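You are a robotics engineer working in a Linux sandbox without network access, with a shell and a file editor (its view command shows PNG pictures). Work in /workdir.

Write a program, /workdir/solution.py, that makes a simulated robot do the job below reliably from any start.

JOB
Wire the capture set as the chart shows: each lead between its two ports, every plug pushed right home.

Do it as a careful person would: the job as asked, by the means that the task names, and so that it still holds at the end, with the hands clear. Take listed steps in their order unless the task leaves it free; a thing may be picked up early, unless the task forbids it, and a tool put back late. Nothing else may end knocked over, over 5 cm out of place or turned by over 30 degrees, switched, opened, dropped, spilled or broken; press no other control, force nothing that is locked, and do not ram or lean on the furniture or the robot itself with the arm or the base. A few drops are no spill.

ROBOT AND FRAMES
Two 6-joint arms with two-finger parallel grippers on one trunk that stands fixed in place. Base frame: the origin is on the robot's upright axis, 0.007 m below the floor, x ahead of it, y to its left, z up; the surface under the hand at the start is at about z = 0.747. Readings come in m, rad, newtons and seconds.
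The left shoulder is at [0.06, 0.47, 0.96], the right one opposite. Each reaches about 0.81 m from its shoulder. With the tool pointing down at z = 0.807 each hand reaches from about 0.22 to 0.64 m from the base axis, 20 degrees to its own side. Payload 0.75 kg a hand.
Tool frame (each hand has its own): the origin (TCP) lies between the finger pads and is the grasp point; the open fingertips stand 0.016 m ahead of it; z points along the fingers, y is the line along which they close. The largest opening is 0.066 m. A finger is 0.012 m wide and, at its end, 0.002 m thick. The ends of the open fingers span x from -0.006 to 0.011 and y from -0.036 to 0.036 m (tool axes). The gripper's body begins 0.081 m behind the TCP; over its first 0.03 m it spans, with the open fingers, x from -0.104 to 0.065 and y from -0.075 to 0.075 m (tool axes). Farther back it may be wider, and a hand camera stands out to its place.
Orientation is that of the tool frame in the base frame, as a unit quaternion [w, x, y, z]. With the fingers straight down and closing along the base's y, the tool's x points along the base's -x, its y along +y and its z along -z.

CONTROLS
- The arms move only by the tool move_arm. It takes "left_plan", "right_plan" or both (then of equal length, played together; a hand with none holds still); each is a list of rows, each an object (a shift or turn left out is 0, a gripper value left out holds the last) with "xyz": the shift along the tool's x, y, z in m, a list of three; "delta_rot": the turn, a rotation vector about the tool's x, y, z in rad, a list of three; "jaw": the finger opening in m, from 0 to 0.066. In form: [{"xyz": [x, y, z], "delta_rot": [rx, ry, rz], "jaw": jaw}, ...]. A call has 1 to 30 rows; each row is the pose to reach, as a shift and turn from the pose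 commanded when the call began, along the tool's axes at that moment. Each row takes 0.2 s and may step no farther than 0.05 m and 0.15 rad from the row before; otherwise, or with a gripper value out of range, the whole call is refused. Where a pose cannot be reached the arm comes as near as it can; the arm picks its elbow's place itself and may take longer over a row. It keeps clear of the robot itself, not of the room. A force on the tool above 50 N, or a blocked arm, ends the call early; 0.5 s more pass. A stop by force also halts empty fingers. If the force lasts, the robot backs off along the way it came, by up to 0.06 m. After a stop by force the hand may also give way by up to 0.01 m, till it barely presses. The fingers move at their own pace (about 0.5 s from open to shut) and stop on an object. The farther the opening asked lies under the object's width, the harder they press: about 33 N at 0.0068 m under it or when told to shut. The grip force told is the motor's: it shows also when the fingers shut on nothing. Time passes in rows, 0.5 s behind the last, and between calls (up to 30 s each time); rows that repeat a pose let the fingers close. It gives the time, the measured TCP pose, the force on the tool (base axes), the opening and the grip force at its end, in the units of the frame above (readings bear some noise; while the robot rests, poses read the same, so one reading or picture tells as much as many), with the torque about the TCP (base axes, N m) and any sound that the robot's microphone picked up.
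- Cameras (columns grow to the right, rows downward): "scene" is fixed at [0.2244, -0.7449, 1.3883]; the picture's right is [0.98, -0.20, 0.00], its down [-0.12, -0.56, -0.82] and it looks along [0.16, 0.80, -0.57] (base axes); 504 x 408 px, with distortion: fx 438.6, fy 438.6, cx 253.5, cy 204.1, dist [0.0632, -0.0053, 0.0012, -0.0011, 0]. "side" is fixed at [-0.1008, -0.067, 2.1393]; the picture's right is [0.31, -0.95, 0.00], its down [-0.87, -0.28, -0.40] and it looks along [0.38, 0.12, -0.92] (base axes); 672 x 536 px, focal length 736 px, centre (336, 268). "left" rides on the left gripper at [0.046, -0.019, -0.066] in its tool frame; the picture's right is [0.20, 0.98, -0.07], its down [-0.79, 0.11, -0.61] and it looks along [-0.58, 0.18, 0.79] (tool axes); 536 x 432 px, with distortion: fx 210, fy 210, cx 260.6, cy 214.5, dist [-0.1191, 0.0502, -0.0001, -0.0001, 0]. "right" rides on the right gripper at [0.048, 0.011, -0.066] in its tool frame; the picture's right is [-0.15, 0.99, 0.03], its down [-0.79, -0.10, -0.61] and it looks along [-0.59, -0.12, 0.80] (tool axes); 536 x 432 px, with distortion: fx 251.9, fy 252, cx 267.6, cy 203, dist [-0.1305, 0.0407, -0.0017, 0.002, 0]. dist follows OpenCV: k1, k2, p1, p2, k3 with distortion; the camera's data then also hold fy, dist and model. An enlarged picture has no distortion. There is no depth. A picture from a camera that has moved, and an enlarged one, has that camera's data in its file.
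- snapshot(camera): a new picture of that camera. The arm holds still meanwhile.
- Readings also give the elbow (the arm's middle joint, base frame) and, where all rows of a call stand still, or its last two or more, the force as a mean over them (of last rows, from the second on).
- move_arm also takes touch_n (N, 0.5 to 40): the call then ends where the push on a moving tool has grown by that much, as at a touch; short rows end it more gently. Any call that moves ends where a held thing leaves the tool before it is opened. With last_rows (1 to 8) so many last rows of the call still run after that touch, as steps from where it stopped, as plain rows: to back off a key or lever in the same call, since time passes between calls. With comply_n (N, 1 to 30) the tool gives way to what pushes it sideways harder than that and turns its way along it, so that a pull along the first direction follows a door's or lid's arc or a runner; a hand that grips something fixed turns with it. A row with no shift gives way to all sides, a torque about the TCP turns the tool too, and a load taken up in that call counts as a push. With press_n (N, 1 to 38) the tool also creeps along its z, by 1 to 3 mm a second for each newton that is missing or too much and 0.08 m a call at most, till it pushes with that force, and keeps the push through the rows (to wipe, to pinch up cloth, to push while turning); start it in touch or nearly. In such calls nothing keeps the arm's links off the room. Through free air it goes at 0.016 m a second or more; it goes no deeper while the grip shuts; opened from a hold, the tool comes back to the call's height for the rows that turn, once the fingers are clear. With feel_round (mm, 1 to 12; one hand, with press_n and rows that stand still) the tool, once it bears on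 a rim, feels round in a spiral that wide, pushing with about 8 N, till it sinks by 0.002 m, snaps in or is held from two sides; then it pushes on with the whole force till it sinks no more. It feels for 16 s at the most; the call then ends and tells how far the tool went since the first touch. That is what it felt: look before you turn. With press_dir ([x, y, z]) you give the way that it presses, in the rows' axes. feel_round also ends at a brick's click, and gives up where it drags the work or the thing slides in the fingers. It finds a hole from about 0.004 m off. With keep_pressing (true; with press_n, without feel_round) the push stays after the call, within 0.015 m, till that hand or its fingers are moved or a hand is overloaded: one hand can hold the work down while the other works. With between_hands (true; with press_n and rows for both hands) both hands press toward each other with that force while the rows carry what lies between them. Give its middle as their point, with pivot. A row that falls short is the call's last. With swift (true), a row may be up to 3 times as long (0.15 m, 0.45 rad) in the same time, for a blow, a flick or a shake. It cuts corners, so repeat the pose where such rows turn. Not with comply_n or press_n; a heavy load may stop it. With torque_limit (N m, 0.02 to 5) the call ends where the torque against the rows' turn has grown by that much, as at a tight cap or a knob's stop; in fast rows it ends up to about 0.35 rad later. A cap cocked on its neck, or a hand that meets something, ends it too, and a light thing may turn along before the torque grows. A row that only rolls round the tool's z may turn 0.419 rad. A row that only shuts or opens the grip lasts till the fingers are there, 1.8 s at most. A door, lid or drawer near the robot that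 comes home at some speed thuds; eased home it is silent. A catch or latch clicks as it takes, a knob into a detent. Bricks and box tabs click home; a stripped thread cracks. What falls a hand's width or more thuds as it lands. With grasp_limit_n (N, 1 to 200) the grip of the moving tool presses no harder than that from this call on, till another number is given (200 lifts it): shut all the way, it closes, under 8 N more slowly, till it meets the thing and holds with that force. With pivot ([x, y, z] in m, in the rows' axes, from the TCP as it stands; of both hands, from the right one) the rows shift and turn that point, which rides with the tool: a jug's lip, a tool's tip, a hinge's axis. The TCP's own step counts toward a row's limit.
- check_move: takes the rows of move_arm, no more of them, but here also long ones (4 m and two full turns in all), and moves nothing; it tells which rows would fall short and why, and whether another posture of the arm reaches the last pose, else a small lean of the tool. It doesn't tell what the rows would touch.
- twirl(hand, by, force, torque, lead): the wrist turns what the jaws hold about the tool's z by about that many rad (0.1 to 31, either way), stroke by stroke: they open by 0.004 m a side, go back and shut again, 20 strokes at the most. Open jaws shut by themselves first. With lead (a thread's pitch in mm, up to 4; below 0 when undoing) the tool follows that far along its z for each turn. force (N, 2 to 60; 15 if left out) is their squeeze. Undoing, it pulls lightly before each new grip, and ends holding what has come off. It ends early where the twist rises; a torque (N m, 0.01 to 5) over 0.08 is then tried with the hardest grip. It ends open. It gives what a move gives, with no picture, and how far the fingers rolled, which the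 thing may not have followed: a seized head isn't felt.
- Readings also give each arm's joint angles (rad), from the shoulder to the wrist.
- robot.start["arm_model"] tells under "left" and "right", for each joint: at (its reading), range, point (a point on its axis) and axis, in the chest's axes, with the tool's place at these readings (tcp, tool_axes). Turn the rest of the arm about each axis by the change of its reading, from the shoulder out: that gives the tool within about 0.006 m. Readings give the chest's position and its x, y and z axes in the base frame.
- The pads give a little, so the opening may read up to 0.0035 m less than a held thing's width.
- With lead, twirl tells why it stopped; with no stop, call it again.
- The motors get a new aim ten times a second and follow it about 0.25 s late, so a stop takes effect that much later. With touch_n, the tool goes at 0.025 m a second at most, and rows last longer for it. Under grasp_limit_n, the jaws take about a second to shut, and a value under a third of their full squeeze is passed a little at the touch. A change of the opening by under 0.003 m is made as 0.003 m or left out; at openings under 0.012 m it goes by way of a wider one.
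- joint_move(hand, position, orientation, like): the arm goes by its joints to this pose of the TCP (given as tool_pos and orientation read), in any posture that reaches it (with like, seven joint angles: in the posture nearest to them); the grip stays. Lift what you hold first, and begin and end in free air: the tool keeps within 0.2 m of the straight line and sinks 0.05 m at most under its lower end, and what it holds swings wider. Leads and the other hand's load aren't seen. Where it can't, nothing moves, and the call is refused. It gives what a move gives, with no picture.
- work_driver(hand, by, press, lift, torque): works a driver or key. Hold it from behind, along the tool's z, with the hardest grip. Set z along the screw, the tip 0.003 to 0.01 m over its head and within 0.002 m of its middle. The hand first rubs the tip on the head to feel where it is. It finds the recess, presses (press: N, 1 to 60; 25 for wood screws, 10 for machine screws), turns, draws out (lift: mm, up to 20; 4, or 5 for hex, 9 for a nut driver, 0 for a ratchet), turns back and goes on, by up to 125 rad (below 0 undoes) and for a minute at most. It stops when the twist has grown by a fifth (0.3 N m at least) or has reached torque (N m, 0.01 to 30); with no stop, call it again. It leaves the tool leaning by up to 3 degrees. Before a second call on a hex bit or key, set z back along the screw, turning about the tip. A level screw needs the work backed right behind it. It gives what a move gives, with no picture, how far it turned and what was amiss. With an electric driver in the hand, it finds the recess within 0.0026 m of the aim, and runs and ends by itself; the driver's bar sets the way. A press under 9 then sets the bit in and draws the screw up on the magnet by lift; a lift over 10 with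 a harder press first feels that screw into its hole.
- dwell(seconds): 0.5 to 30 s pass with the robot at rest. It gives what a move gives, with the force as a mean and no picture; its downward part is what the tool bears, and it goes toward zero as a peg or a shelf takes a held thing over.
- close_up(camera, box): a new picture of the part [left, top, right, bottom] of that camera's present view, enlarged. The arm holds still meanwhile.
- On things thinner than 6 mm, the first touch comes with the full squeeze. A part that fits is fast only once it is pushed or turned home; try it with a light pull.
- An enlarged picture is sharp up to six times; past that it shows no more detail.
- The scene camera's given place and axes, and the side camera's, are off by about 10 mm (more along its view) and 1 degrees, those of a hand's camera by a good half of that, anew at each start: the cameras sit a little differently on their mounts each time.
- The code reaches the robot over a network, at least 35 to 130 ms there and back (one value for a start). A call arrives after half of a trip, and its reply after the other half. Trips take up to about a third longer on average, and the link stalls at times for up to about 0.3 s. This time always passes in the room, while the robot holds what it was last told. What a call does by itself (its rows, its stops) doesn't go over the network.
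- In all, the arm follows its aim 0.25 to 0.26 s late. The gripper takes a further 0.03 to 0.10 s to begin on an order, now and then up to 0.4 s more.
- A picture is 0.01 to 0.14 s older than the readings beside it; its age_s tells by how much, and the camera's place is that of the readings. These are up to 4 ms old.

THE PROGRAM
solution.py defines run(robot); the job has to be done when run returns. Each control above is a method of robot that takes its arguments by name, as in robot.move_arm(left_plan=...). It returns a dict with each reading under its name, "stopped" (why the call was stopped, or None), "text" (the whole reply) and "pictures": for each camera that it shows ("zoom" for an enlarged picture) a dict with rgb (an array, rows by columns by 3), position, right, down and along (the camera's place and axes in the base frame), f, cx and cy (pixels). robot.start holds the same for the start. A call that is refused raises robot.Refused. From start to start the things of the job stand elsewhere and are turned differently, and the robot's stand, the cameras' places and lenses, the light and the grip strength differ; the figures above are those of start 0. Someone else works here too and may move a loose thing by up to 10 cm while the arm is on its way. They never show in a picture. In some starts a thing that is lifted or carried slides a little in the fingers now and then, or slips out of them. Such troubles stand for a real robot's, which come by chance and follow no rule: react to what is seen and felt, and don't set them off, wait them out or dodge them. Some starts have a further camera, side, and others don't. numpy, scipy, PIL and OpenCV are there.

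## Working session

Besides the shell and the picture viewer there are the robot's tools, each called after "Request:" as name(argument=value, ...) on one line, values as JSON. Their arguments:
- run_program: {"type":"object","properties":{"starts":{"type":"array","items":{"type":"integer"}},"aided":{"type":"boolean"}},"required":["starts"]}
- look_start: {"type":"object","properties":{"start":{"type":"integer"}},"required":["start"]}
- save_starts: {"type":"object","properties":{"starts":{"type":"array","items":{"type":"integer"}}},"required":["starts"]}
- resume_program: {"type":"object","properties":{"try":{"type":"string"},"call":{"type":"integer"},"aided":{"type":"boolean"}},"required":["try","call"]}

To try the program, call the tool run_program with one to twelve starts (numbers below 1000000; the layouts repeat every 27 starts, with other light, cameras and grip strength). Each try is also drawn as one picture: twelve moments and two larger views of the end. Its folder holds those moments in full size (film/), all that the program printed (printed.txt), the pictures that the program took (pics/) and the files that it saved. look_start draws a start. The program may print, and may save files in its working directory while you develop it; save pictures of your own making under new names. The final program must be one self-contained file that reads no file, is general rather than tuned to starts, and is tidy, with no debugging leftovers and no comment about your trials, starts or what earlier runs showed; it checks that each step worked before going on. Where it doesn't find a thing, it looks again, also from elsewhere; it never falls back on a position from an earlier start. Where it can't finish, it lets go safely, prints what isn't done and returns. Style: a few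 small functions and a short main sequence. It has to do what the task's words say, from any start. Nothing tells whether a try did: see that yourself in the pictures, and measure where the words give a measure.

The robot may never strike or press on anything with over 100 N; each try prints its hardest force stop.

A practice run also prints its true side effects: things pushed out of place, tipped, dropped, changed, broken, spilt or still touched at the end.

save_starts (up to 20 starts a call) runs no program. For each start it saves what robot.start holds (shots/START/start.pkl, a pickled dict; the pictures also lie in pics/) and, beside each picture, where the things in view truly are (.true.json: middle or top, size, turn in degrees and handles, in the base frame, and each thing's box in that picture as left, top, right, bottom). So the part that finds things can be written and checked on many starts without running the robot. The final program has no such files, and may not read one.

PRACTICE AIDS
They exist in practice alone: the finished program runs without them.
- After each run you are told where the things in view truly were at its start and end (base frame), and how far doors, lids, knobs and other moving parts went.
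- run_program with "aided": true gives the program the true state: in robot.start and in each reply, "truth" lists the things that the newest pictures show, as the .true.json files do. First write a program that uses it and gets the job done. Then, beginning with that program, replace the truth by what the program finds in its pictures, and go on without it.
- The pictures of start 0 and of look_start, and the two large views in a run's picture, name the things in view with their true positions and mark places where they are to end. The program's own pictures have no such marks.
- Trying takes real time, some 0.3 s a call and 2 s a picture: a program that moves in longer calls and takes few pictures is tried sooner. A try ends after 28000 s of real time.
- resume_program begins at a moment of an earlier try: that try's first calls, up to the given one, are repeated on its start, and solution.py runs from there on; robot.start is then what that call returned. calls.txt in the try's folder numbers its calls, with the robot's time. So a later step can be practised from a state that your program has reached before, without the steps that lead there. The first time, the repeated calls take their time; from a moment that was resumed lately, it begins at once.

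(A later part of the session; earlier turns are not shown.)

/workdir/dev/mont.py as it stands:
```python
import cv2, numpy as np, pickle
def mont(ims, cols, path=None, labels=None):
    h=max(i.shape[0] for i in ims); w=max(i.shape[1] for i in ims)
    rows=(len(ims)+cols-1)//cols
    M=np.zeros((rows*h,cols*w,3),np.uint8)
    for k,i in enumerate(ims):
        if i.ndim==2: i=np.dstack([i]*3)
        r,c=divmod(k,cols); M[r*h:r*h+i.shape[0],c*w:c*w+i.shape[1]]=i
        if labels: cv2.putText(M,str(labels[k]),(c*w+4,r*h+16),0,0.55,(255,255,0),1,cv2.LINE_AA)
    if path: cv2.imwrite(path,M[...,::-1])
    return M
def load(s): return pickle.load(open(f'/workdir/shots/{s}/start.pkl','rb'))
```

```bash
cd /workdir/dev; cat parts/30_row.py parts/35_calib.py
```

```text
# ---------------------------------------------------------------- the row of boxes

Port = namedtuple("Port", "kind along on_dark")                 # along: m to the left of TRACK, to within some percent
PORTS = {
    "CHARGE": Port("C", 0.391, False), "LOW": Port("A", 0.271, True), "MAIN": Port("barrel", 0.201, True),
    "POWER": Port("barrel", 0.104, True), "DISK": Port("A", 0.052, True), "TRACK": Port("A", 0.0, True),
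    "LINK": Port("net", -0.052, True), "WEB": Port("net", -0.141, False), "DATA": Port("net", -0.197, False),
    "SYNC": Port("C", -0.314, True)}
HOLES = {"A": (0.0136, 0.006), "C": (0.0098, 0.004), "net": (0.0136, 0.0098), "barrel": (0.007, 0.007)}
PLATE = (0.026, 0.02)
PORT_HEIGHT = 0.032


def on_face(cell, across, up):
    """A grid on a box's face, so many cells to either side, in a frame whose x leads into the box."""
    return grid([0], np.arange(-across, across + 1), np.arange(-up, up + 1))[0] * cell


def port_likeness(view, pose, port, cell, reach, soften):
    """Points of the face within reach (across, up) of the pose, and how much each looks like this port's middle."""
    half, more = (np.array([0.017, 0.0125]) / cell).astype(int), (np.array(reach) / cell).astype(int)
    offset = np.abs(on_face(cell, *half)[..., 1:])
    shade = np.float32((offset < np.array(PLATE) / 2).all(-1) | (not port.on_dark))
    shade[norm(offset / HOLES[port.kind], 2 if port.kind == "barrel" else np.inf, axis=-1) < 0.5] = -0.2
    seen = lookup(view.grey, view.pixels(place(pose, on_face(cell, *(half + more)))))
    scores = cv2.matchTemplate(blur(np.nan_to_num(seen), 0.8), blur(shade, 0.8 + soften / cell), cv2.TM_CCOEFF_NORMED)
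    hidden = ndimage.maximum_filter(np.isnan(seen), (half * 1.7).astype(int))[half[0]:-half[0], half[1]:-half[1]]
    return place(pose, on_face(cell, *more)), scores * ~hidden


def find_row(view):
    """The pose of the row of ports that fits this view best, or None."""
    marks = {}
    for port in {port._replace(along=0) for port in PORTS.values()}:
        marks[port] = np.zeros(view.grey.shape, np.float32)
        for distance in 0.14 * 1.2 ** np.arange(7):
            pose = frame((view.pose[0, 3] + distance, view.pose[1, 3], 0.77))
            points, scores = port_likeness(view, pose, port, 0.001, (0.35, 0.08), 0.0008)
            u, v = view.pixels(points[scores > 0.7]).astype(int).T
            np.maximum.at(marks[port], (v, u), scores[scores > 0.7] - 0.65)
    rolls_yaws = grid(np.arange(-0.15, 0.151, 0.015), [0], np.arange(-0.4, 0.41, 0.02)).reshape(-1, 3)
    ways = Rotation.from_rotvec(rolls_yaws).apply([0, 1, 0])
    near = {port: blur(ndimage.maximum_filter(mark, 11), 3) for port, mark in marks.items()}
    best, row = 0.6, None
    for anchor in PORTS.values():
        mark = marks[anchor._replace(along=0)]
        for v, u in np.argwhere((mark > 0.15) & (mark == ndimage.maximum_filter(mark, 15))):
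            ray = np.r_[([u, v] - view.centre) / view.focal, 1]
            origins = place(view.pose, np.outer(0.12 * 1.012 ** np.arange(130), ray))[:, None] - ways * anchor.along
            i, j = np.nonzero((np.abs(origins - [0.53, 0.02, 0.77]) < [0.15, 0.2, 0.08]).all(-1))
            votes = sum(lookup(near[port._replace(along=0)], view.pixels(origins[i, j] + ways[j] * port.along), 0)
                        for port in PORTS.values())
            if len(votes) and votes.max() > best:
                k = votes.argmax()
                best, row = votes[k], frame(origins[i[k], j[k]], rolls_yaws[j[k]])
    return row


def spot_port(view, pose, port, reach):
    """The pixel of a port's middle, sought within reach of this pose; None if it doesn't show."""
    eye = place(inv(pose), view.pose[:3, 3])
    grain = norm(eye) ** 2 / abs(eye[0]) / view.focal
    if grain > 0.003:
        return None
    points, scores = port_likeness(view, pose, port, 0.0004, (reach, reach), 0.5 * grain)
    i, j = np.unravel_index(scores.argmax(), scores.shape)
    around = np.s_[max(i - 2, 0):i + 3, max(j - 2, 0):j + 3]
    if scores[i, j] < 0.8 or np.count_nonzero(scores[around]) < 25:
        return None
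    weights = np.exp((scores[around] - scores[i, j]) / np.ptp(scores[around]) * 8)
    return view.pixels(np.average(points[around].reshape(-1, 3), 0, weights.ravel()))


class Bench:
    """The ports' places and the arms' calibration, fitted together to all sightings of ports."""

    def __init__(self, arms):
        self.arms, self.sightings = arms, []
        self.spread = np.r_[np.tile([0.02, 0.007, 0.007, 0.05, 0.025, 0.05] + [0.007] * 3 + [0.01] * 3, 2),    # joints and camera mounts
                            0.1, 0.1, 0.05, 0.2, 0.03,                                      # the row's place, turn, size
                            np.tile([0.0005, 0.001, 0.0005], len(PORTS))]                     # each port
        self.state = np.zeros(len(self.spread))
        self.row, self.spots = self.layout(self.state)

    @staticmethod
    def layout(state):
        row = frame(state[24:27] + [0.54, 0.02, 0.77], UP * state[27])
        along = np.array([[0, port.along, 0] for port in PORTS.values()])
        return row, place(row, along * (1 + state[28]) + state[29:].reshape(-1, 3))

    @property
    def table(self):
        return self.spots[:, 2].mean() - PORT_HEIGHT

    def port(self, name):
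        """A port's frame: its origin in the mouth, its x the way in."""
        return frame(self.spots[list(PORTS).index(name)], turn_of(self.row))

    def misses(self, state):
        spots, out = self.layout(state)[1], []
        for arm, own in zip(self.arms, state[:24].reshape(2, 12)):
            mount = arm.told_mount @ frame(own[6:9], own[9:])
            if arm.tips_seen is not None:
                out.append((place(mount, arm.tips_seen) - TIP_CORNERS.mean(0)) / 0.0002)
            for view, which, pixels in self.sightings:
                if view.arm is arm:
                    camera = arm.chain.pose(view.read + own[:6]) @ mount
                    sigma = 0.3 + 0.0003 * view.focal / norm(spots[which] - view.pose[:3, 3], axis=1, keepdims=True)
                    out.append(((view.pixels(spots[which], camera) - pixels) / sigma).ravel())
        return np.concatenate(out)

    def learn(self, view, reach=0.012, row=None):
        """Take in the ports that this view shows; gives their names."""
        found = {}
        for name, port in PORTS.items():
            pixel = spot_port(view, self.port(name) if row is None else row @ frame((0, port.along, 0)), port, reach)
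            if pixel is not None:
                found[name] = pixel
        if found:
            self.sightings.append((view, [list(PORTS).index(name) for name in found], np.array(list(found.values()))))
            self.state = solve(self.misses, self.spread, self.state, 1 if row is None else 4)
            self.row, self.spots = self.layout(self.state)
            for arm, own in zip(self.arms, self.state[:24].reshape(2, 12)):
                arm.offsets, arm.mount = own[:6], arm.told_mount @ frame(own[6:9], own[9:])
        return list(found)


def retire(arm, bench):
    """Take the hand up to where it is out of the way and overlooks its half of the table."""
    y = 0.05 + 0.25 * arm.side
    arm.swing(tool_at((np.interp(y, *bench.spots[::-1, 1::-1].T) - 0.22, y, 1.08), 4), OPEN)
    if not arm.in_step:
        arm.get_in_step()


def first_reachable(arm, poses):
    return next((pose for pose in poses if arm.reaches(pose)), None)


def tilts_near(tilt):
    return sorted(range(-10, 45, 5), key=lambda other: abs(other - tilt))


def get_bearings(arm, bench):
    """Find the fingers and the row of ports with this arm's camera, from further places if need be."""
    places = [(0.33, 0.04 + y * arm.side) for y in (0.17, 0.11, 0.23, 0.28, 0.14)]
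    for x, y in places:
        arm.swing(tool_at((x + 0.02, y, 0.87)), OPEN)
        arm.find_fingers(arm.look_at(place(arm.pose, (0, 0, 0.01)), 0.045))
        if arm.tips_seen is not None:
            break
    else:
        raise Trouble(f"the {arm.name} camera doesn't show the fingers")
    good = 0
    for (x, y), (z, tilt) in zip(places, itertools.cycle([(0.92, 35), (0.88, 20)])):
        arm.swing(first_reachable(arm, (tool_at((x, y, z), t) for t in tilts_near(tilt))))
        view = arm.look()
        row = find_row(view)
        good += row is not None and len(bench.learn(view, 0.015, row)) >= 3
        if good == 2:
            return
    raise Trouble(f"the {arm.name} camera doesn't show the ports")


def calibrate(arm, bench):
    """Look at the ports on this arm's side from all round, and from where a plug will go in."""
    get_bearings(arm, bench)
    names = [name for name in PORTS if bench.port(name)[1, 3] * arm.side > -0.03][::-arm.side]
    slants = itertools.cycle([(35, 25, 12), (0, -25, 12), (35, -25, -12), (0, 25, -12)])
    far = [(name, (-0.1, 0, 0.065), *slant) for name, slant in zip(names, slants)]
    near = [(name, (-0.035, 0, 0.014), 20, 0, 0) for name in names[::-1]]
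    for name, offset, tilt, yaw, roll in far + near:
        facing = bench.port(name) @ frame(turn=UP * np.radians(yaw))
        pose = first_reachable(arm, (facing @ tool_at(offset, t, 0, roll) for t in tilts_near(tilt)))
        if pose is not None:
            arm.swing(moved(pose, (-0.015, 0, 0.015)))
            arm.swing(pose)
            view = arm.look() if yaw else arm.look_at(bench.port(name)[:3, 3], 0.035)
            bench.learn(view, 0.02 if yaw else 0.008)
    arm.swing(moved(arm.pose, (-0.02, 0, 0.06)))
```

```bash
cd /workdir/dev; cat parts/40_plug.py; cat exp4.py; cat an12.py
```

```text
# ---------------------------------------------------------------- plugs

CHART = {"white": ("CHARGE", "LOW"), "black": ("MAIN", "POWER"), "orange": ("TRACK", "SYNC"), "blue": ("LINK", "DATA")}

# A plug's frame has its origin in the middle of the body, x towards the nose and z up.
Shape = namedtuple("Shape", "length width height rounding nose")
SHAPES = {"A": Shape(0.027, 0.017, 0.0097, 0.0018, 0.008), "C": Shape(0.0235, 0.0124, 0.0085, 0.0018, 0.0065),
          "net": Shape(0.025, 0.015, 0.013, 0.0018, 0.011), "barrel": Shape(0.027, 0.0114, 0.0114, 0.0057, 0.009)}
Plug = namedtuple("Plug", "colour kind pose fit")
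CELL = 0.001


def silhouette(shape, eyes):
    """Segments round a plug's body and boot as they show from each of these places in its frame."""
    half, strokes = np.array(shape[:3]) / 2, []
    for axis, count, radius in ((0, 12, shape.rounding), (1, 6, 0.0018), (2, 1, 0.0018)):
        end = np.eye(3)[axis] * half * (0.8 if axis == 0 else 1.1 - 1.4 * shape.rounding / shape.height)
        inner = (half - radius) * (end == 0)
        strokes.append(pieces([*-end, *inner, radius], [*end, *inner, radius], count))
    strokes.append(pieces([-half[0] - 0.004, 0, 0, 0, 0, 0, 0.0032], [-half[0] - 0.016, 0, 0, 0, 0, 0, 0.002], 7))
    strokes = np.concatenate(strokes + [stroke[:, ::-1] for stroke in strokes])
    spine, inner, radius = strokes[..., :3], strokes[..., 3:6], strokes[..., 6:]
    outward = unit(np.cross(eyes[:, None] - spine[:, 0], spine[:, 1] - spine[:, 0]))[:, :, None]
    return spine + np.sign(outward) * inner + radius * outward


def unlike(rgb, colour):
    """A picture that is dark where things have this colour, by about 1 against the table."""
    red, green, blue = np.moveaxis(np.log(rgb + 8), -1, 0)
    return {"orange": (green + blue) / 2 - red, "blue": red - blue,
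            "black": 1.3 * np.maximum(red, blue), "white": -2 * np.minimum(red, blue)}[colour]


def fit_plug(view, plug, reach):
    """The plug where its outline fits the view best, within reach (shifts, then turns, in its frame) of its pose."""
    view = view.around(plug.pose[:3, 3], 0.035 + max(reach[:3]))
    image = unlike(blur(view.rgb, 2), plug.colour)
    camera = inv(plug.pose) @ view.pose

    def score(tries):
        turns, which = np.unique(tries[:, 3:], axis=0, return_inverse=True)
        axes = Rotation.from_rotvec(turns).as_matrix()
        segments = np.einsum("nij,nskj->nski", axes, silhouette(SHAPES[plug.kind], camera[:3, 3] @ axes))
        ends = view.pixels(segments[which.ravel()] + tries[:, None, None, :3], camera)
        return np.tanh(3 * edge_steps(image, ends, 4)).mean(1)

    best, fit = search(score, reach, [0.0012] * 3 + [0.1] * 3)
    return plug._replace(pose=plug.pose @ frame(best[:3], best[3:]), fit=fit)


def colour_masks(rgb):
    """Where a map of the table shows each lead's colour."""
    masks = {}
    for colour in CHART:
        image = unlike(blur(rgb, 0.7), colour)
        image = np.uint8(np.clip(np.nan_to_num(image - np.nanmedian(image)) * 40 + 128, 0, 255))
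        masks[colour] = (image + 16.0 < cv2.medianBlur(image, 41)) & np.isfinite(rgb[..., 0])
    return masks


class Survey:
    """What lies on the table in front of the boxes: the loose plugs, and a map of all that isn't bare table."""

    def __init__(self, bench):
        self.origin = bench.row @ frame((-0.36, -0.48, 0.004 - PORT_HEIGHT))
        self.points = place(self.origin, grid(np.arange(354), np.arange(1100), [0])[:, :, 0] * CELL)
        self.clutter = np.zeros(self.points.shape[:2], np.float32)
        self.nearest = self.clutter + np.inf
        self.found = []

    def add(self, view, colours):
        rgb = lookup(view.rgb, view.pixels(self.points))
        masks = colour_masks(rgb)
        distance = norm(self.points - view.pose[:3, 3], axis=2) + 0 * blur(rgb[..., 0], 2)
        better = distance < self.nearest
        self.nearest[better], self.clutter[better] = distance[better], np.any(list(masks.values()), 0)[better]
        for colour in colours:
            bulk = blur(np.float32(masks[colour]), 5)
            peaks = (bulk > 0.5) & (bulk == ndimage.maximum_filter(bulk, 25))
            for point in self.points[peaks][::-1][:8]:
                for kind in {PORTS[name].kind for name in CHART[colour]}:
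                    guess = Plug(colour, kind, frame(point + UP * (SHAPES[kind].height / 2 - 0.004)), 0)
                    self.found.append(fit_plug(view, guess, (0.008, 0.008, 0, 0, 0, np.pi)))

    def plugs(self, colour):
        """The separate plugs of this colour, the surest first."""
        kept = []
        for plug in sorted(self.found, key=lambda plug: -plug.fit):
            if plug.colour == colour and plug.fit > 0.3 and all(norm((plug.pose - p.pose)[:3, 3]) > 0.014 for p in kept):
                kept.append(plug)
        return kept


def run(robot):
    robot=Rec(robot)
    L,R=Arm(robot,'left'),Arm(robot,'right'); B=Bench([L,R])
    retire(R,B); retire(L,B)
    for a in (L,R):
        calibrate(a,B); retire(a,B); log(a.lag*1000)
    log(B.state[:29]*1000, B.misses(B.state).std(), B.table)
    robot.snapshot(camera='scene'); T=robot.truth; V=[]
    for a in (L,R):
        c=a.pose[:3,3]
        for dy in (-0.14,0.14): V.append(a.look_at((c[0]+0.08,c[1]+dy,B.table),0.17))
    for a in (L,R): a.robot=None
    B.sightings=[]
    pickle.dump((B.state,[(np.float16(v.rgb),v.pose,v.focal,v.centre) for v in V],T),open('survey.pkl','wb'))
from cal import *
from mont import *
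import time
ims=[];maps=[]
for d in sorted(glob.glob('../runs/012_*')):
    state,V,T=pickle.load(open(d+'/survey.pkl','rb')); B=Bench([]); B.row,B.spots=B.layout(state); S=Survey(B); t0=time.time()
    for a in V:
        v=View(*a); n=len(S.found); S.add(v,CHART); im=show(v)
        for p in S.found[n:]:
            if p.fit>0.3: dots(im,v.pixels(place(p.pose,silhouette(SHAPES[p.kind],place(inv(p.pose),v.pose[:3,3])[None])[0].mean(1))),None,0.6)
        ims.append(im[::-1,::-1])
    print(d,round(time.time()-t0,1),len(S.found))
    for c in CHART:
        o=[]
        for p in S.plugs(c):
            t=min((t for t in T if t['name']==c+' plug'),key=lambda t:norm(t['centre']-p.pose[:3,3]))
            o.append('%s %.2f d%.0f a%.0f'%(p.kind,p.fit,norm(t['centre']-p.pose[:3,3])*1000,(np.degrees(heading(p.pose))-t['yaw']-90+180)%360-180))
        print('  ',c,o)
    maps.append(np.uint8(S.clutter*200+55*np.isinf(S.nearest))[::-1,::-1])
M=mont(ims,4); m=mont(maps,3); m=cv2.resize(m,(M.shape[1],int(m.shape[0]*M.shape[1]/m.shape[1])),interpolation=cv2.INTER_AREA)
cv2.imwrite('/workdir/view/a.png',np.vstack([M,m])[...,::-1])
```

```bash
cd /workdir/dev; cat exp3.py; cat cal.py replay.py pv.py mont.py; ls ../runs | tail -20; ls ../runs/012_start0; cat ../runs/012_start0/log.txt; df -h /workdir | tail -1
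```

```text
def hold_for(shape,tilt):
    pose=leaning(tilt); corners=place(pose,[(-0.0021,0,0.016),(0.0075,0,0.016)])
    return moved(pose,(-0.013-corners[:,0].mean(),0,-shape.height/2-corners[:,2].min()))
def lowest(a): return place(a.pose,[(-0.0021,0,0.016),(0.0075,0,0.016)])[:,2].min()
def tr_near(robot,col,c):
    P=[t for t in robot.truth if t['name']==col+' plug']
    t=min(P,key=lambda t:norm(np.array(t['centre'])-c)) if P else None
    return t and (t['centre'],t['yaw'],t['tilt'],t['foot_top_z'])
def run(robot):
    robot=Rec(robot)
    L,R=Arm(robot,'left'),Arm(robot,'right'); B=Bench([L,R])
    retire(R)
    for a in (L,R):
        calibrate(a,B); retire(a)
    for col,name,side in (('blue','DATA',-1),('blue','LINK',1),('orange','SYNC',-1),('orange','TRACK',1),('black','POWER',-1),('black','MAIN',1),('white','CHARGE',1),('white','LOW',-1)):
      try:
        kind=PORTS[name].kind; sh=SHAPES[kind]; port=B.port(name)
        robot.snapshot(camera='scene')
        P=[t for t in robot.truth if t['name']==col+' plug' and t['centre'][2]<B.table+0.02 and (t['size'][2]<0.044)==(kind=='C')]
        if not P: log('none',name); continue
        t=max(P,key=lambda t:t['centre'][1]*side); c=np.array(t['centre'])
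        plug=frame(c,UP*np.radians(t['yaw']+90))@frame(((sh.length+0.012-sh.nose)/2,0,0))
        opts=[(a,k) for k in tilts_near(20) for a in (L,R) if k>=5 and all(a.reaches(p@hold_for(sh,k)) for p in (plug,moved(plug,UP*0.04),port,moved(port,(-0.04,0,0.01))))]
        log('==',name,t['centre'],t['yaw'],t['tilt'],opts and (opts[0][0].name,opts[0][1]))
        if not opts: continue
        a,k=opts[0]; hold=hold_for(sh,k)
        a.swing(moved(plug@hold_for(sh,k-15),UP*0.06) if a.reaches(moved(plug@hold_for(sh,k-15),UP*0.06)) else moved(plug@hold,UP*0.04))
        a.swing(moved(plug@hold,UP*0.025)); v=a.look_at(c,0.035)
        plug,ok=fit_plug([v],frame([*plug[:2,3],B.table+sh.height/2],turn_of(plug)),col,sh,0.014)
        plug=frame([*plug[:2,3],B.table+sh.height/2],UP*heading(plug))
        a.move(moved(plug@hold,UP*0.02),jaw=sh.width+0.016,step=0.004)
        a.move(moved(plug@hold,UP*0.004),step=0.004)
        for dz in (0.002,0,-0.002,-0.004,-0.006,-0.008,-0.01):
            z=lowest(a); a.move(moved(plug@hold,UP*dz),step=0.004); log(' down',dz*1000,round((lowest(a)-B.table)*1000,1),a.force)
            if lowest(a)-B.table-dz>0.003 and z-lowest(a)<0.0005: break
        a.send([a.chain.angles(a.command,a.read,False)]*4,0.0)
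        rel=inv(plug)@a.pose@inv(hold); log(' gripped',a.width,round(ok,2),rel[:3,3]*1000,turn_of(rel)*1000,a.force,robot.n)
        hold=frame((rel[0,3],0,0))@hold_for(sh,k-np.degrees(turn_of(rel)[1]))
        a.look_at(c,0.03); log(' truth',tr_near(robot,col,c))
        a.move(moved(a.pose,UP*0.03),step=0.01)
        a.swing(port@frame((-sh.nose-0.03,0,0.005))@hold)
        def tip(): 
            e=inv(port)@a.pose@inv(hold)@frame((sh.nose,0,0)); return np.r_[e[:3,3],turn_of(e)]
        bias=np.zeros(6)
        def goal(d): return port@frame(bias[:3]+[d,0,0],bias[3:])@frame((-sh.nose,0,0))@hold
        for it in range(5):
            a.move(goal(-0.022),step=0.008); a.move(goal(-0.003),step=0.004); e=tip(); log(' aim',e*1000,a.force)
            if norm(e[1:3])<0.0004 and abs(e[0]+0.003)<0.0015: break
            if it<4: bias-=(e-[-0.003,0,0,0,0,0])*(1 if it==0 else 0.7)
        a.look_at(port[:3,3],0.04); log(' truth',tr_near(robot,col,port[:3,3]),robot.n)
        def drive(d,F):
            q=a.solve(goal(d),a.q); way=np.sign(q-a.solve(goal(d-0.01),q))
            a.send([q-a.offsets+a.lag.mean(0)+way*(a.lag[1]-a.lag[0])/2+a.chain.forward(q)[1][:3].T@port[:3,0]*F/STIFFNESS]*2)
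            log(' in',round(d*1000,1),F,tip()*1000,a.force,a.width)
        for d in np.arange(-0.001,sh.nose+0.001,0.002): drive(d,0)
        for F in (5,10,15,20,25,30):
            drive(sh.nose,F)
            if tip()[0]<0.001 and F>=10: break
        a.look_at(port[:3,3],0.04); log(' truth',tr_near(robot,col,port[:3,3]))
        a.grip(0.0); a.grip(0.04); a.grip(OPEN); a.look_at(place(port,(-0.015,0,0)),0.03); log(' truth',tr_near(robot,col,port[:3,3]),tip()*1000)
        a.move(moved(a.pose,(-0.005,0,0.03)),step=0.01); a.look_at(place(port,(-0.015,0,0)),0.03)
        retire(a)
      except Trouble as e:
        log('trouble',e); a.grip(OPEN); retire(a)
from core import *
from replay import *
import os,sys
np.set_printoptions(precision=1,suppress=True,linewidth=200)
def show(v,g=0.6): return (255*(np.nan_to_num(v.rgb,nan=30)/255)**g).astype('uint8').copy()
def dots(im,P,ok=None,r=1.2):
    for i,p in enumerate(P): cv2.circle(im,tuple(np.round(np.clip(p,-1e4,1e4)*16).astype(int)),int(r*16),(0,255,0) if ok is None or ok[i] else (255,0,255),-1,cv2.LINE_AA,4)
    return im
def calibrated(d):
    """replays the calibration of exp2"""
    st,C=calls(d)
    class R: start=st
    A={h:Arm(R,h) for h in ('left','right')}; B=Bench(list(A.values())); good={'left':0,'right':0}; V=[]; T=None
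    for n,kw,r in C:
        if n=='snapshot': T=r['truth']; continue
        if n!='close_up':
            for a in A.values(): a.take(r)
            continue
        a=A[kw['camera']]; v=HandView(withrgb(r)['pictures']['zoom'],a)
        if a.tips_seen is None: a.find_fingers(v); continue
        v.blank_fingers()
        if T: V.append(v)
        elif good[a.name]<2:
            row=find_row(v); good[a.name]+= row is not None and len(B.learn(v,0.015,row))>=3
        else: B.learn(v,0.02 if kw['box'][2]-kw['box'][0]>500 else 0.008)
    for a in A.values(): a.robot=None
    return A,B,V,T
if __name__=='__main__':
    for s in (0,1,2,12,13,17):
        o=calibrated(rundir('010_start%d'%s)); pickle.dump(o,open('/tmp/cal%d.pkl'%s,'wb')); B=o[1]
        print(s,B.state[[0,1,2,12,13,14,28]]*1000,round(B.misses(B.state).std(),2),round(B.table,4),min(t['foot_top_z'][0] for t in o[3] if 'plug' in t['name']),B.state[29:].reshape(-1,3).T*1000)
import pickle,glob,cv2,numpy as np
def rundir(k):
    if isinstance(k,int): return sorted(glob.glob('/workdir/runs/*'))[k]
    return sorted(glob.glob('/workdir/runs/'+k))[-1]
def calls(d):
    f=open(d+'/calls.pkl','rb'); start=pickle.load(f); L=[]
    pics=sorted((p for p in glob.glob(d+'/pics/*.png') if not p.split('/')[-1].startswith('000_')),key=lambda p:int(p.split('/')[-1].split('_')[0])); k=0
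    while True:
        try: c=pickle.load(f)
        except Exception: break
        for p in c[2]['pictures'].values(): p['file']=pics[k] if k<len(pics) else None; k+=1
        L.append(c)
    return start,L
def withrgb(r):
    r=dict(r); r['pictures']={k:dict(p,rgb=cv2.imread(p['file'])[...,::-1].copy()) for k,p in r['pictures'].items()}; return r
class End(BaseException): pass
class Replay:
    """Feeds the recorded replies back. loose: moves jump to the state before the next picture."""
    class Refused(Exception): pass
    def __init__(s,d,loose=True): s.start,s.L=calls(d); s.n=0; s.loose=loose; s.last=s.start; s.truth=s.start.get('truth')
    def __getattr__(s,name):
        def call(**kw):
            if s.n>=len(s.L): raise End()
            if s.L[s.n][0]!=name:
                if not s.loose: raise End()
                if name!='close_up': return s.last
                while s.L[s.n][0]!=name:
                    s.last=s.L[s.n][2]; s.n+=1
                    if s.n>=len(s.L): raise End()
            r=s.L[s.n][2]; s.n+=1
            if 'clock' in r: s.last=r
            if r.get('truth') and r['pictures']: s.truth=r['truth']
            return withrgb(r)
        return call
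# usage: pv.py run first last [scale] [cols]
import sys
from replay import *
from mont import *
st,L=calls(rundir(sys.argv[1])); a,b=int(sys.argv[2]),int(sys.argv[3]); f=float(sys.argv[4]) if len(sys.argv)>4 else .5
ims=[];lab=[]
for n,c in enumerate(L,1):
    if a<=n<=b:
        for k,p in c[2]['pictures'].items():
            if c[0]=='snapshot' and len(sys.argv)<7: continue
            im=cv2.imread(p['file'])[...,::-1]
            if c[1]['camera'] in('left','right'): im=im[::-1,::-1]
            im=(255*(im/255)**0.65).astype('uint8')
            ims.append(cv2.resize(im,None,fx=f,fy=f,interpolation=cv2.INTER_AREA)); lab.append('%d %s'%(n,c[1]['camera'][0]))
mont(ims,int(sys.argv[5]) if len(sys.argv)>5 else int(3/f),'/workdir/view/a.png',lab); print(len(ims))
import cv2, numpy as np, pickle
def mont(ims, cols, path=None, labels=None):
    h=max(i.shape[0] for i in ims); w=max(i.shape[1] for i in ims)
    rows=(len(ims)+cols-1)//cols
    M=np.zeros((rows*h,cols*w,3),np.uint8)
    for k,i in enumerate(ims):
        if i.ndim==2: i=np.dstack([i]*3)
        r,c=divmod(k,cols); M[r*h:r*h+i.shape[0],c*w:c*w+i.shape[1]]=i
        if labels: cv2.putText(M,str(labels[k]),(c*w+4,r*h+16),0,0.55,(255,255,0),1,cv2.LINE_AA)
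    if path: cv2.imwrite(path,M[...,::-1])
    return M
def load(s): return pickle.load(open(f'/workdir/shots/{s}/start.pkl','rb'))
004_start8
005_start0
006_start0
008_start0
009_start1
009_start12
009_start13
009_start17
009_start2
009_start6
010_start0
010_start1
010_start12
010_start13
010_start17
010_start2
011_start0
012_start0
012_start12
012_start2
calls.pkl
calls.txt
film
film.png
log.txt
pics
printed.txt
solution.py
survey.pkl
fingers [ 6.1  1.2 -2.7] 0.82
[[ -3.6 -37.4 -16.9  -8.2  -2.   -5.3]
 [  3.3  -6.8   3.8   0.7   0.7   3.2]]
fingers [ 2.5 -1.8  1.9] 0.9
[[ -1.2 -36.4  -4.7  -5.   -5.2  -2.6]
 [  2.7 -11.7   0.2   1.3   2.1   7.7]]
[  3.9   1.5  -5.9  -5.6  -0.3  -2.5  -2.3   3.3   5.5   3.6  -2.7  -1.   12.   -2.9  -2.6 -31.   -6.2  27.1   2.2   2.7  -0.3  -3.   -0.7   0.    3.   12.6  10.5  22.2  -0.8] 0.4268298506470826 0.7485462781684731
/dev/vda        252G  3.4G   78G   5% /
```

View /workdir/view/a.png

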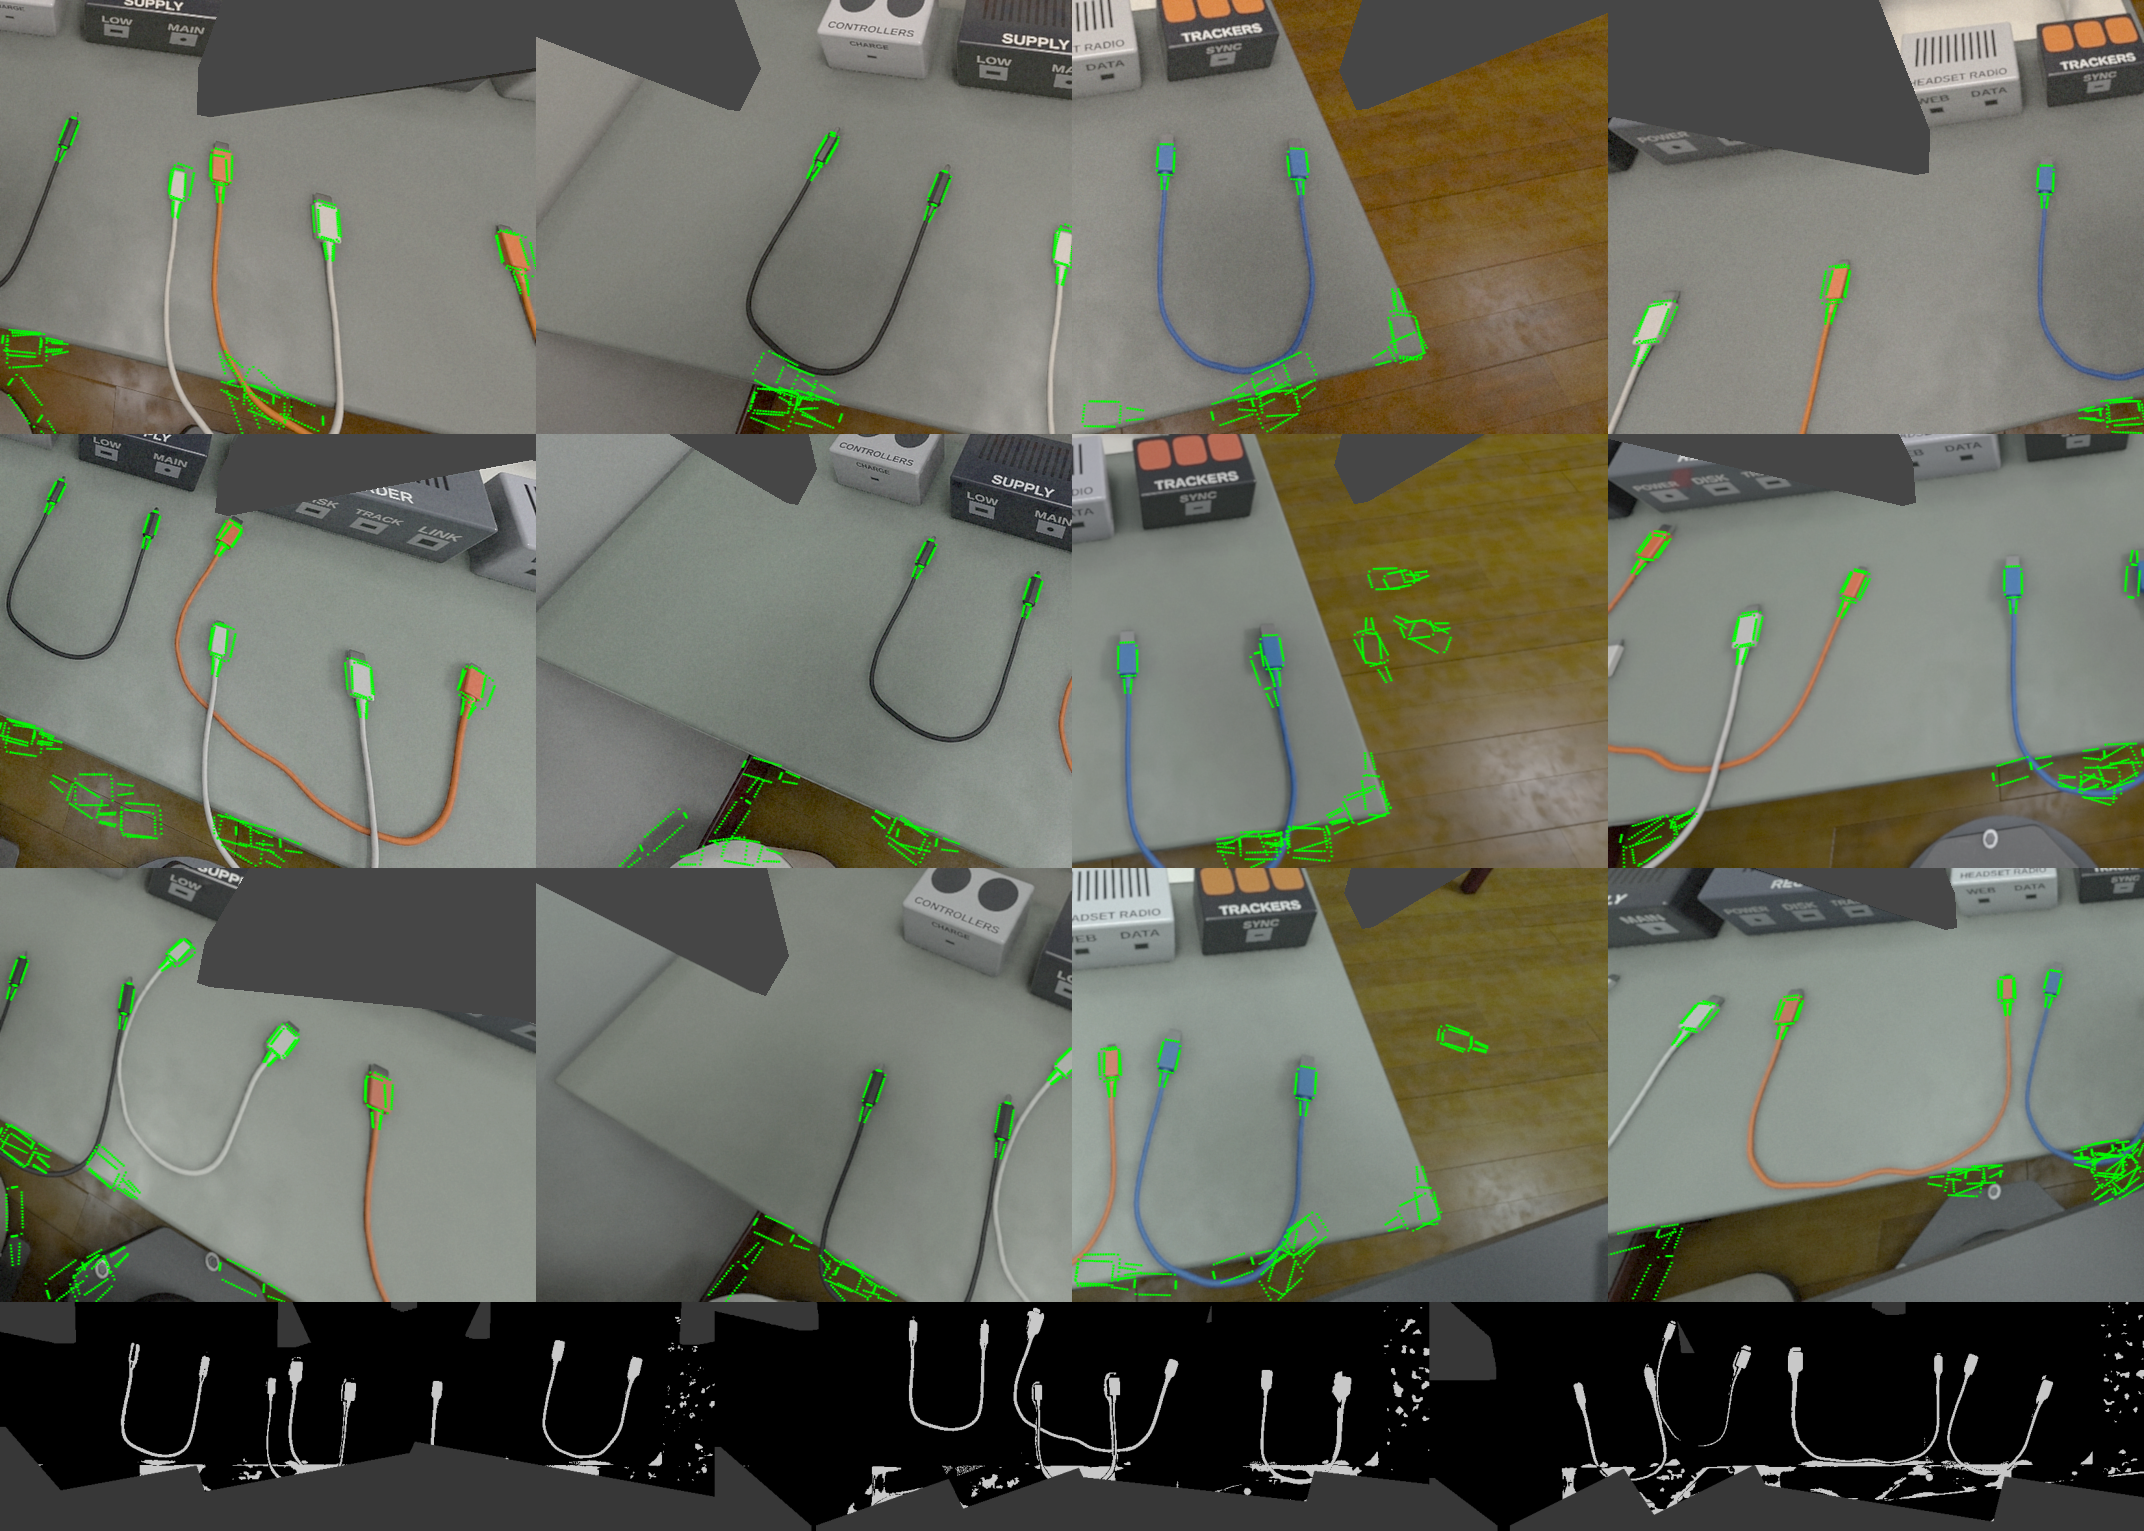

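View /workdir/start0/pics/000_side.png

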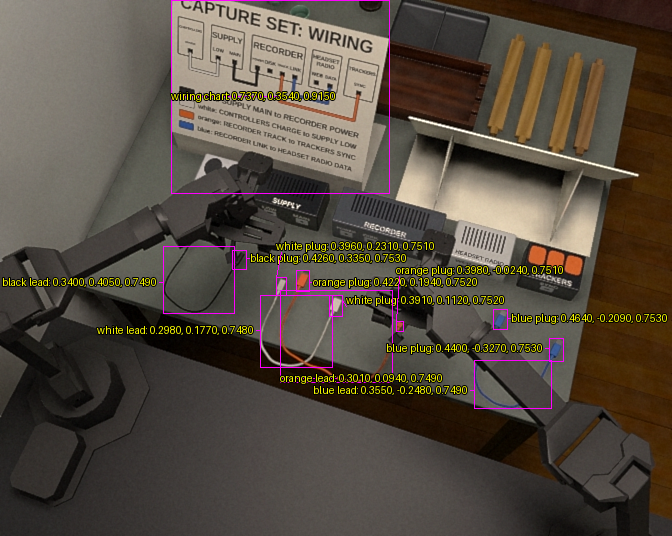

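```bash
cd /workdir/dev; grep -v -e down -e aim ../runs/011_start0/log.txt | cut -c1-110 | head -120; python3 - <<'E'
import json,glob,collections
S=collections.Counter()
for f in glob.glob('/workdir/shots/*/pics/*scene*.true.json'):
    T=json.load(open(f)); T=T if isinstance(T,list) else list(T.values())[0]
    for t in T:
        if 'plug' in t['name']: S[(t['name'],tuple(t['size']))]+=1
print(S); print([t for t in T if 'plug' in t['name'] or 'lead' in t['name']][:3])
E
```

```text
== DATA [0.44, -0.327, 0.753] -101.0 90 ('right', 20)
 gripped 0.0138 0.72 [ 1.6 -1.1  0.6] [-2.1 -6.7 -1.1] [-6.7 -4.1 20.5] 91
 truth ([0.44, -0.328, 0.753], -102.0, 90, [0.747, 0.76])
 truth ([0.52, -0.164, 0.781], -89.0, 90, [0.774, 0.788]) 105
 in -1.0 0 [-1.   0.1  1.   0.4 -4.3 -4.4] [-7.1 -4.8  0.5] 0.0138
 in 1.0 0 [-0.6  0.3  0.8  0.4 -4.3 -4.5] [-7.1 -6.   0.8] 0.0138
 in 3.0 0 [ 1.   0.5  1.   0.2 -2.4 -4.6] [-10.6  -7.2   2.1] 0.0138
 in 5.0 0 [ 2.   0.9  0.9 -1.5 -0.6 -7.1] [-10.9  -6.7   1.4] 0.0138
 in 7.0 0 [ 4.4  0.8  0.8 -0.1  1.4 -5. ] [-14.1  -8.2   4. ] 0.0138
 in 9.0 0 [ 5.4  0.9  0.7  0.9  5.7 -0.9] [-18.1  -8.9   7.2] 0.0138
 in 11.0 0 [ 6.5  0.8  0.8  0.8  5.7 -1. ] [-18.3 -10.4   6.6] 0.0138
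 in 13.0 0 [ 6.5  0.9  0.7 -1.3  9.6 -1.5] [-21.9 -10.7   9.1] 0.0138
   [114] ['heard: snap']
 in 12.0 5 [ 9.2  1.   0.9 -3.3  7.5 -2. ] [-15.   -5.6   4.6] 0.0138
 in 12.0 10 [10.4  1.   0.7 -2.5  5.7  4.3] [-18.4  -3.7   0.9] 0.0138
 in 12.0 15 [10.6  1.2  0.6 -8.3  3.6  3.2] [-26.7  -7.2   1.6] 0.0138
 in 12.0 20 [ 10.7   1.2   0.6 -10.3   3.5   2.8] [-37.6 -10.1   2.5] 0.0138
 in 12.0 25 [ 10.7   1.3   0.6 -10.3   3.5   2.8] [-36.7  -6.1   1. ] 0.0138
   [119] ['stopped in row 2 (right hand): the force on the tool passed its limit at 50 N (the readings are fro
trouble the right arm stopped: stopped in row 2 (right hand): the force on the tool passed its limit at 50 N (
== LINK [0.468, -0.198, 0.753] -170.0 90 ('right', 25)
 gripped 0.0138 0.47 [0.2 2.8 5.2] [13.1 -9.3  8.6] [-1.1 -0.8  2.8] 129
 truth ([0.47, -0.198, 0.753], -169.0, 90, [0.747, 0.76])
 truth ([0.519, -0.018, 0.775], -89.0, 94, [0.767, 0.783]) 143
 in -1.0 0 [-2.   0.6  1.3 -2.1  4.7 -9.3] [-17.4 -16.4   7.1] 0.0138
 in 1.0 0 [ -2.2   0.8   1.2  -3.6   8.6 -12. ] [-21.5 -19.1   7.6] 0.0138
 in 3.0 0 [ -2.1   0.8   1.1  -5.3  14.7 -14.8] [-24.9 -22.2   8.8] 0.0138
 in 5.0 0 [ -2.    0.9   1.1  -5.3  14.7 -14.8] [-26.2 -22.5  10.7] 0.0138
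 in 7.0 0 [ -1.6   1.2   0.8  -9.9  24.6 -22.8] [-33.7 -27.4  14.5] 0.0138
 in 9.0 0 [ -1.5   1.3   0.7 -11.5  30.7 -25.7] [-35.9 -29.3  15.5] 0.0138
 in 11.0 0 [ -1.5   1.3   0.7 -11.5  30.7 -25.7] [-33.  -24.3  15.8] 0.0138
   [151] ['stopped in row 2 (right hand): the force on the tool passed its limit at 50 N (the readings are fro
trouble the right arm stopped: stopped in row 2 (right hand): the force on the tool passed its limit at 50 N (
== SYNC [0.394, -0.02, 0.751] -91.0 90 ('right', 20)
 gripped 0.0114 0.83 [ 2.1 -1.5 -0.8] [-4.3 -2.3  2.3] [-2.1  0.4 14.2] 164
 truth ([0.394, -0.021, 0.751], -92.0, 90, [0.747, 0.755])
 truth ([0.526, -0.28, 0.778], -89.0, 90, [0.773, 0.782]) 178
 in -1.0 0 [-1.5  0.6 -0.8 -4.6  1.4 -2.2] [-6.6 -2.4  1.2] 0.0112
 in 1.0 0 [ 0.2  0.7 -1.2 -4.7  3.7 -2.3] [-8.7 -2.9  1.4] 0.0112
 in 3.0 0 [ 0.8  0.7 -1.  -4.9  5.7 -2.4] [-9.5 -3.5  2.5] 0.0112
 in 5.0 0 [ 1.6  0.6 -1.1 -6.6  7.6 -4.9] [-14.7  -3.9   5.3] 0.0112
 in 7.0 0 [ 2.6  0.3 -1.2 -6.8 11.5 -5. ] [-16.5  -5.2   7. ] 0.0112
 in 6.5 5 [ 4.2  0.1 -1.  -5.5  7.6 -0.7] [-13.7  -3.2   3.8] 0.0112
   [185] ['heard: snap']
 in 6.5 10 [ 6.1  0.2 -1.2 -5.9  5.7  1.2] [-15.6  -2.7  -0.7] 0.0112
 in 6.5 15 [ 6.6  0.3 -1.3 -8.4  7.6  2.7] [-20.3  -1.2   0.7] 0.0112
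 in 6.5 20 [  6.6   0.2  -1.2 -12.7   9.5   3.9] [-29.2  -4.3  -1.4] 0.0112
 in 6.5 25 [  6.7   0.3  -1.3 -11.1   9.6   6.2] [-37.3  -6.8  -1.8] 0.0112
 in 6.5 30 [  6.7   0.3  -1.4 -13.1   9.5   5.9] [-45.6  -6.6  -3. ] 0.0112
 truth ([0.535, -0.28, 0.777], -89.0, 90, [0.773, 0.782])
 truth ([0.535, -0.28, 0.777], -89.0, 90, [0.773, 0.782]) [  3.1   6.2  -2.3  38.5  32.8 -18.1]
== TRACK [0.376, 0.098, 0.754] -9.0 82 ('left', 20)
 gripped 0.0159 0.72 [-2.2 -3.4  5.2] [-11.    3.3   1.6] [-2.1  5.2 -0.3] 205
 truth ([0.38, 0.096, 0.754], -11.0, 82, [0.745, 0.762])
 truth ([0.514, 0.033, 0.779], -89.0, 85, [0.772, 0.786]) 219
 in -1.0 0 [-1.4 -0.6  3.9 -0.  -6.3 -3.1] [-6.8  8.3  1. ] 0.0159
 in 1.0 0 [ 0.1 -1.2  4.9 -4.  -8.3 -3.8] [-13.9  14.2   3.2] 0.0159
 in 3.0 0 [ 0.2 -1.2  4.8 -1.9 -2.4 -3.4] [-17.7  15.8   3.7] 0.0159
 in 5.0 0 [ 0.3 -1.4  4.7  1.4  1.9  1.3] [-21.9  19.9   6.1] 0.0159
 in 7.0 0 [ 0.1 -1.4  4.6  5.   5.8  4. ] [-25.3  20.5   8.1] 0.0159
 in 9.0 0 [ 0.2 -1.5  4.5  7.   9.7  4.4] [-27.8  24.3   9. ] 0.0159
 in 9.0 5 [ 0.3 -1.5  4.3 11.  11.6  5.1] [-31.5  21.6   7.1] 0.0159
 in 9.0 10 [ 0.3 -1.5  4.2 11.  11.6  5.1] [-23.    7.    7.4] 0.0159
 truth ([0.518, 0.032, 0.781], -88.0, 84, [0.773, 0.788])
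 truth ([0.509, 0.026, 0.753], -62.0, 86, [0.746, 0.759]) [  6.3  -6.7  18.  -10.1 -11.2  17.4]
== POWER [0.426, 0.335, 0.753] -99.0 90 ('left', 20)
trouble the left arm can't go that way
== MAIN [0.444, 0.443, 0.753] -99.0 90 ('left', 15)
 gripped 0.0107 0.79 [ 7.4 -4.  -0.6] [  2.6 -31.4  -2.3] [-12.9  -3.7  16. ] 256
 truth ([0.443, 0.44, 0.753], -101.0, 90, [0.746, 0.759])
 truth ([0.51, 0.234, 0.78], -89.0, 90, [0.773, 0.786]) 268
 in -1.0 0 [-1.5 -0.9 -0.1 -2.8  3.1 -2.1] [-6.3  4.2  1.3] 0.0104
 in 1.0 0 [ 0.5  0.4 -1.2 -3.3  5.1  1.9] [-8.3  3.5  0.9] 0.0104
 in 3.0 0 [ 1.2  0.3 -1.4 -3.6  7.   3.9] [-8.4  4.9  2. ] 0.0104
 in 5.0 0 [ 2.2  0.3 -1.4 -1.6 11.   4.2] [-11.2   5.4   3.4] 0.0104
 in 7.0 0 [ 3.4  0.2 -1.3  0.5 12.9  4.5] [-14.9   7.5   4.1] 0.0104
 in 9.0 0 [ 4.3  0.2 -1.3  0.5 15.2  4.5] [-17.2   7.7   5.6] 0.0104
 in 9.0 5 [ 5.4  0.2 -1.4  4.4 12.9  5.2] [-19.1   4.6   4.3] 0.0104
 in 9.0 10 [ 6.   0.2 -1.3  9.9 10.8 -4.1] [-23.6   6.9   2.6] 0.0104
 in 9.0 15 [ 7.5  0.2 -1.3  7.6 10.9 -2.4] [-25.    5.9  -0.9] 0.0104
 in 9.0 20 [ 7.9  0.2 -1.4  9.9  8.8 -4.1] [-31.3   4.5  -2.1] 0.0104
 in 9.0 25 [ 8.1  0.  -1.8  9.9  8.8 -4.1] [-42.9   9.2  -3. ] 0.0104
 in 9.0 30 [ 8.1  0.  -1.9  9.9  8.8 -4.1] [-45.4   8.3  -4.7] 0.0104
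 truth ([0.52, 0.234, 0.779], -89.0, 90, [0.772, 0.785])
 truth ([0.52, 0.234, 0.779], -89.0, 90, [0.772, 0.785]) [ 7.9 -0.5 -1.   3.5  4.8  5.3]
== CHARGE [0.397, 0.23, 0.751] -87.0 90 ('left', 20)
 gripped 0.0122 0.82 [ 2.2 -1.4 -0. ] [-0.1 -3.9 -8.9] [-4.5  4.5  7.3] 299
 truth ([0.399, 0.228, 0.751], -88.0, 90, [0.747, 0.756])
 truth ([0.513, 0.423, 0.78], -89.0, 89, [0.775, 0.784]) 313
 in -1.0 0 [-1.  -0.2 -0.7 -1.7  3.5  5.1] [-7.3  0.6  1.8] 0.013
 in 1.0 0 [-0.1 -0.  -2.  -2.   7.4  7.1] [-7.3 -0.1  1.7] 0.013
 in 3.0 0 [-0.1  0.1 -3.6 -1.9 15.6  7.1] [-9.5 -1.2  1.5] 0.013
 in 5.0 0 [ 0.1  0.7 -3.3 -2.3 17.6  9.1] [-13.4  -0.6   3.5] 0.0112
 in 7.0 0 [ 1.2  0.7 -3.5 -4.9 21.6 12.7] [-16.5   0.4   4.8] 0.0112
   [319] ['heard: snap']
 in 6.5 5 [ 1.5  0.7 -3.7 -0.5 23.8 11.4] [-18.   -0.4   1.2] 0.0112
 in 6.5 10 [ 2.   0.7 -3.6 -0.5 25.8 11.4] [-19.9  -1.4   0.6] 0.0112
 in 6.5 15 [ 2.7  0.8 -4.  -2.5 23.9 11.1] [-27.7   0.9   0.2] 0.0112
 in 6.5 20 [ 2.9  0.9 -4.1  3.4 25.8 12.2] [-36.9   0.2  -0.2] 0.0112
 in 6.5 25 [ 2.9  0.9 -4.1 -2.1 27.8  9.1] [-43.8   0.7   1.7] 0.0112
 in 6.5 30 [ 2.9  0.9 -4.1 -2.1 27.8  9.1] [-44.7  -0.6   0. ] 0.0112
 truth ([0.521, 0.424, 0.778], -89.0, 86, [0.772, 0.784])
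 truth ([0.521, 0.424, 0.778], -89.0, 88, [0.773, 0.783]) [  2.8   1.   -3.3 -11.3  27.9  33.7]
== LOW [0.406, 0.226, 0.752] -144.0 90 ('left', 20)
 gripped 0.0159 0.83 [ 1.3 -0.7 -0.3] [-2.1 -4.6  5.9] [-5.9  6.  15. ] 343
 truth ([0.405, 0.224, 0.752], -144.0, 90, [0.747, 0.757])
 truth ([0.512, 0.304, 0.779], -89.0, 94, [0.773, 0.786]) 357
 in -1.0 0 [-1.5  0.1 -0.5  4.7  1.1 -1.2] [-6.8  2.8  0.6] 0.0159
 in 1.0 0 [-0.9  0.1 -1.5  8.7  7.  -0.5] [-9.9  3.4  1.4] 0.0159
 in 3.0 0 [-0.1 -0.1 -1.4  8.8  9.  -0.5] [-11.5   4.1   2.5] 0.0159
 in 5.0 0 [ 0.7  0.4 -1.5  8.8 11.3 -0.5] [-15.    4.8   4.6] 0.0159
 in 7.0 0 [ 2.4  0.2 -1.5 12.1 13.2  4.2] [-18.7   5.5   7.4] 0.0159
 in 9.0 0 [ 2.5  0.2 -1.6 12.1 17.1  4.2] [-21.4   6.4   8.7] 0.0159
 in 9.0 5 [ 4.3  0.3 -1.3 13.2 15.2 -1.7] [-16.5   3.6   3.6] 0.0159
   [365] ['heard: snap']
 in 9.0 10 [ 7.1  0.2 -1.4 13.5 11.2 -3.6] [-23.5   4.5   1. ] 0.0159
 in 9.0 15 [ 7.2  0.2 -1.4 11.2 13.2 -2. ] [-28.1   3.1   1.7] 0.0159
 in 9.0 20 [ 7.3  0.2 -1.6 13.5 13.2 -3.6] [-36.8   4.5   0.6] 0.0159
 in 9.0 25 [ 7.4  0.2 -1.6 15.1 11.2 -1.3] [-42.5   5.3  -0.4] 0.0159
 in 9.0 30 [ 7.4  0.2 -1.7 17.5 13.1 -2.9] [-46.6   5.8   0.5] 0.0159Traceback (most recent call last):
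  File "<stdin>", line 5, in <module>
TypeError: 'float' object is not iterable
```

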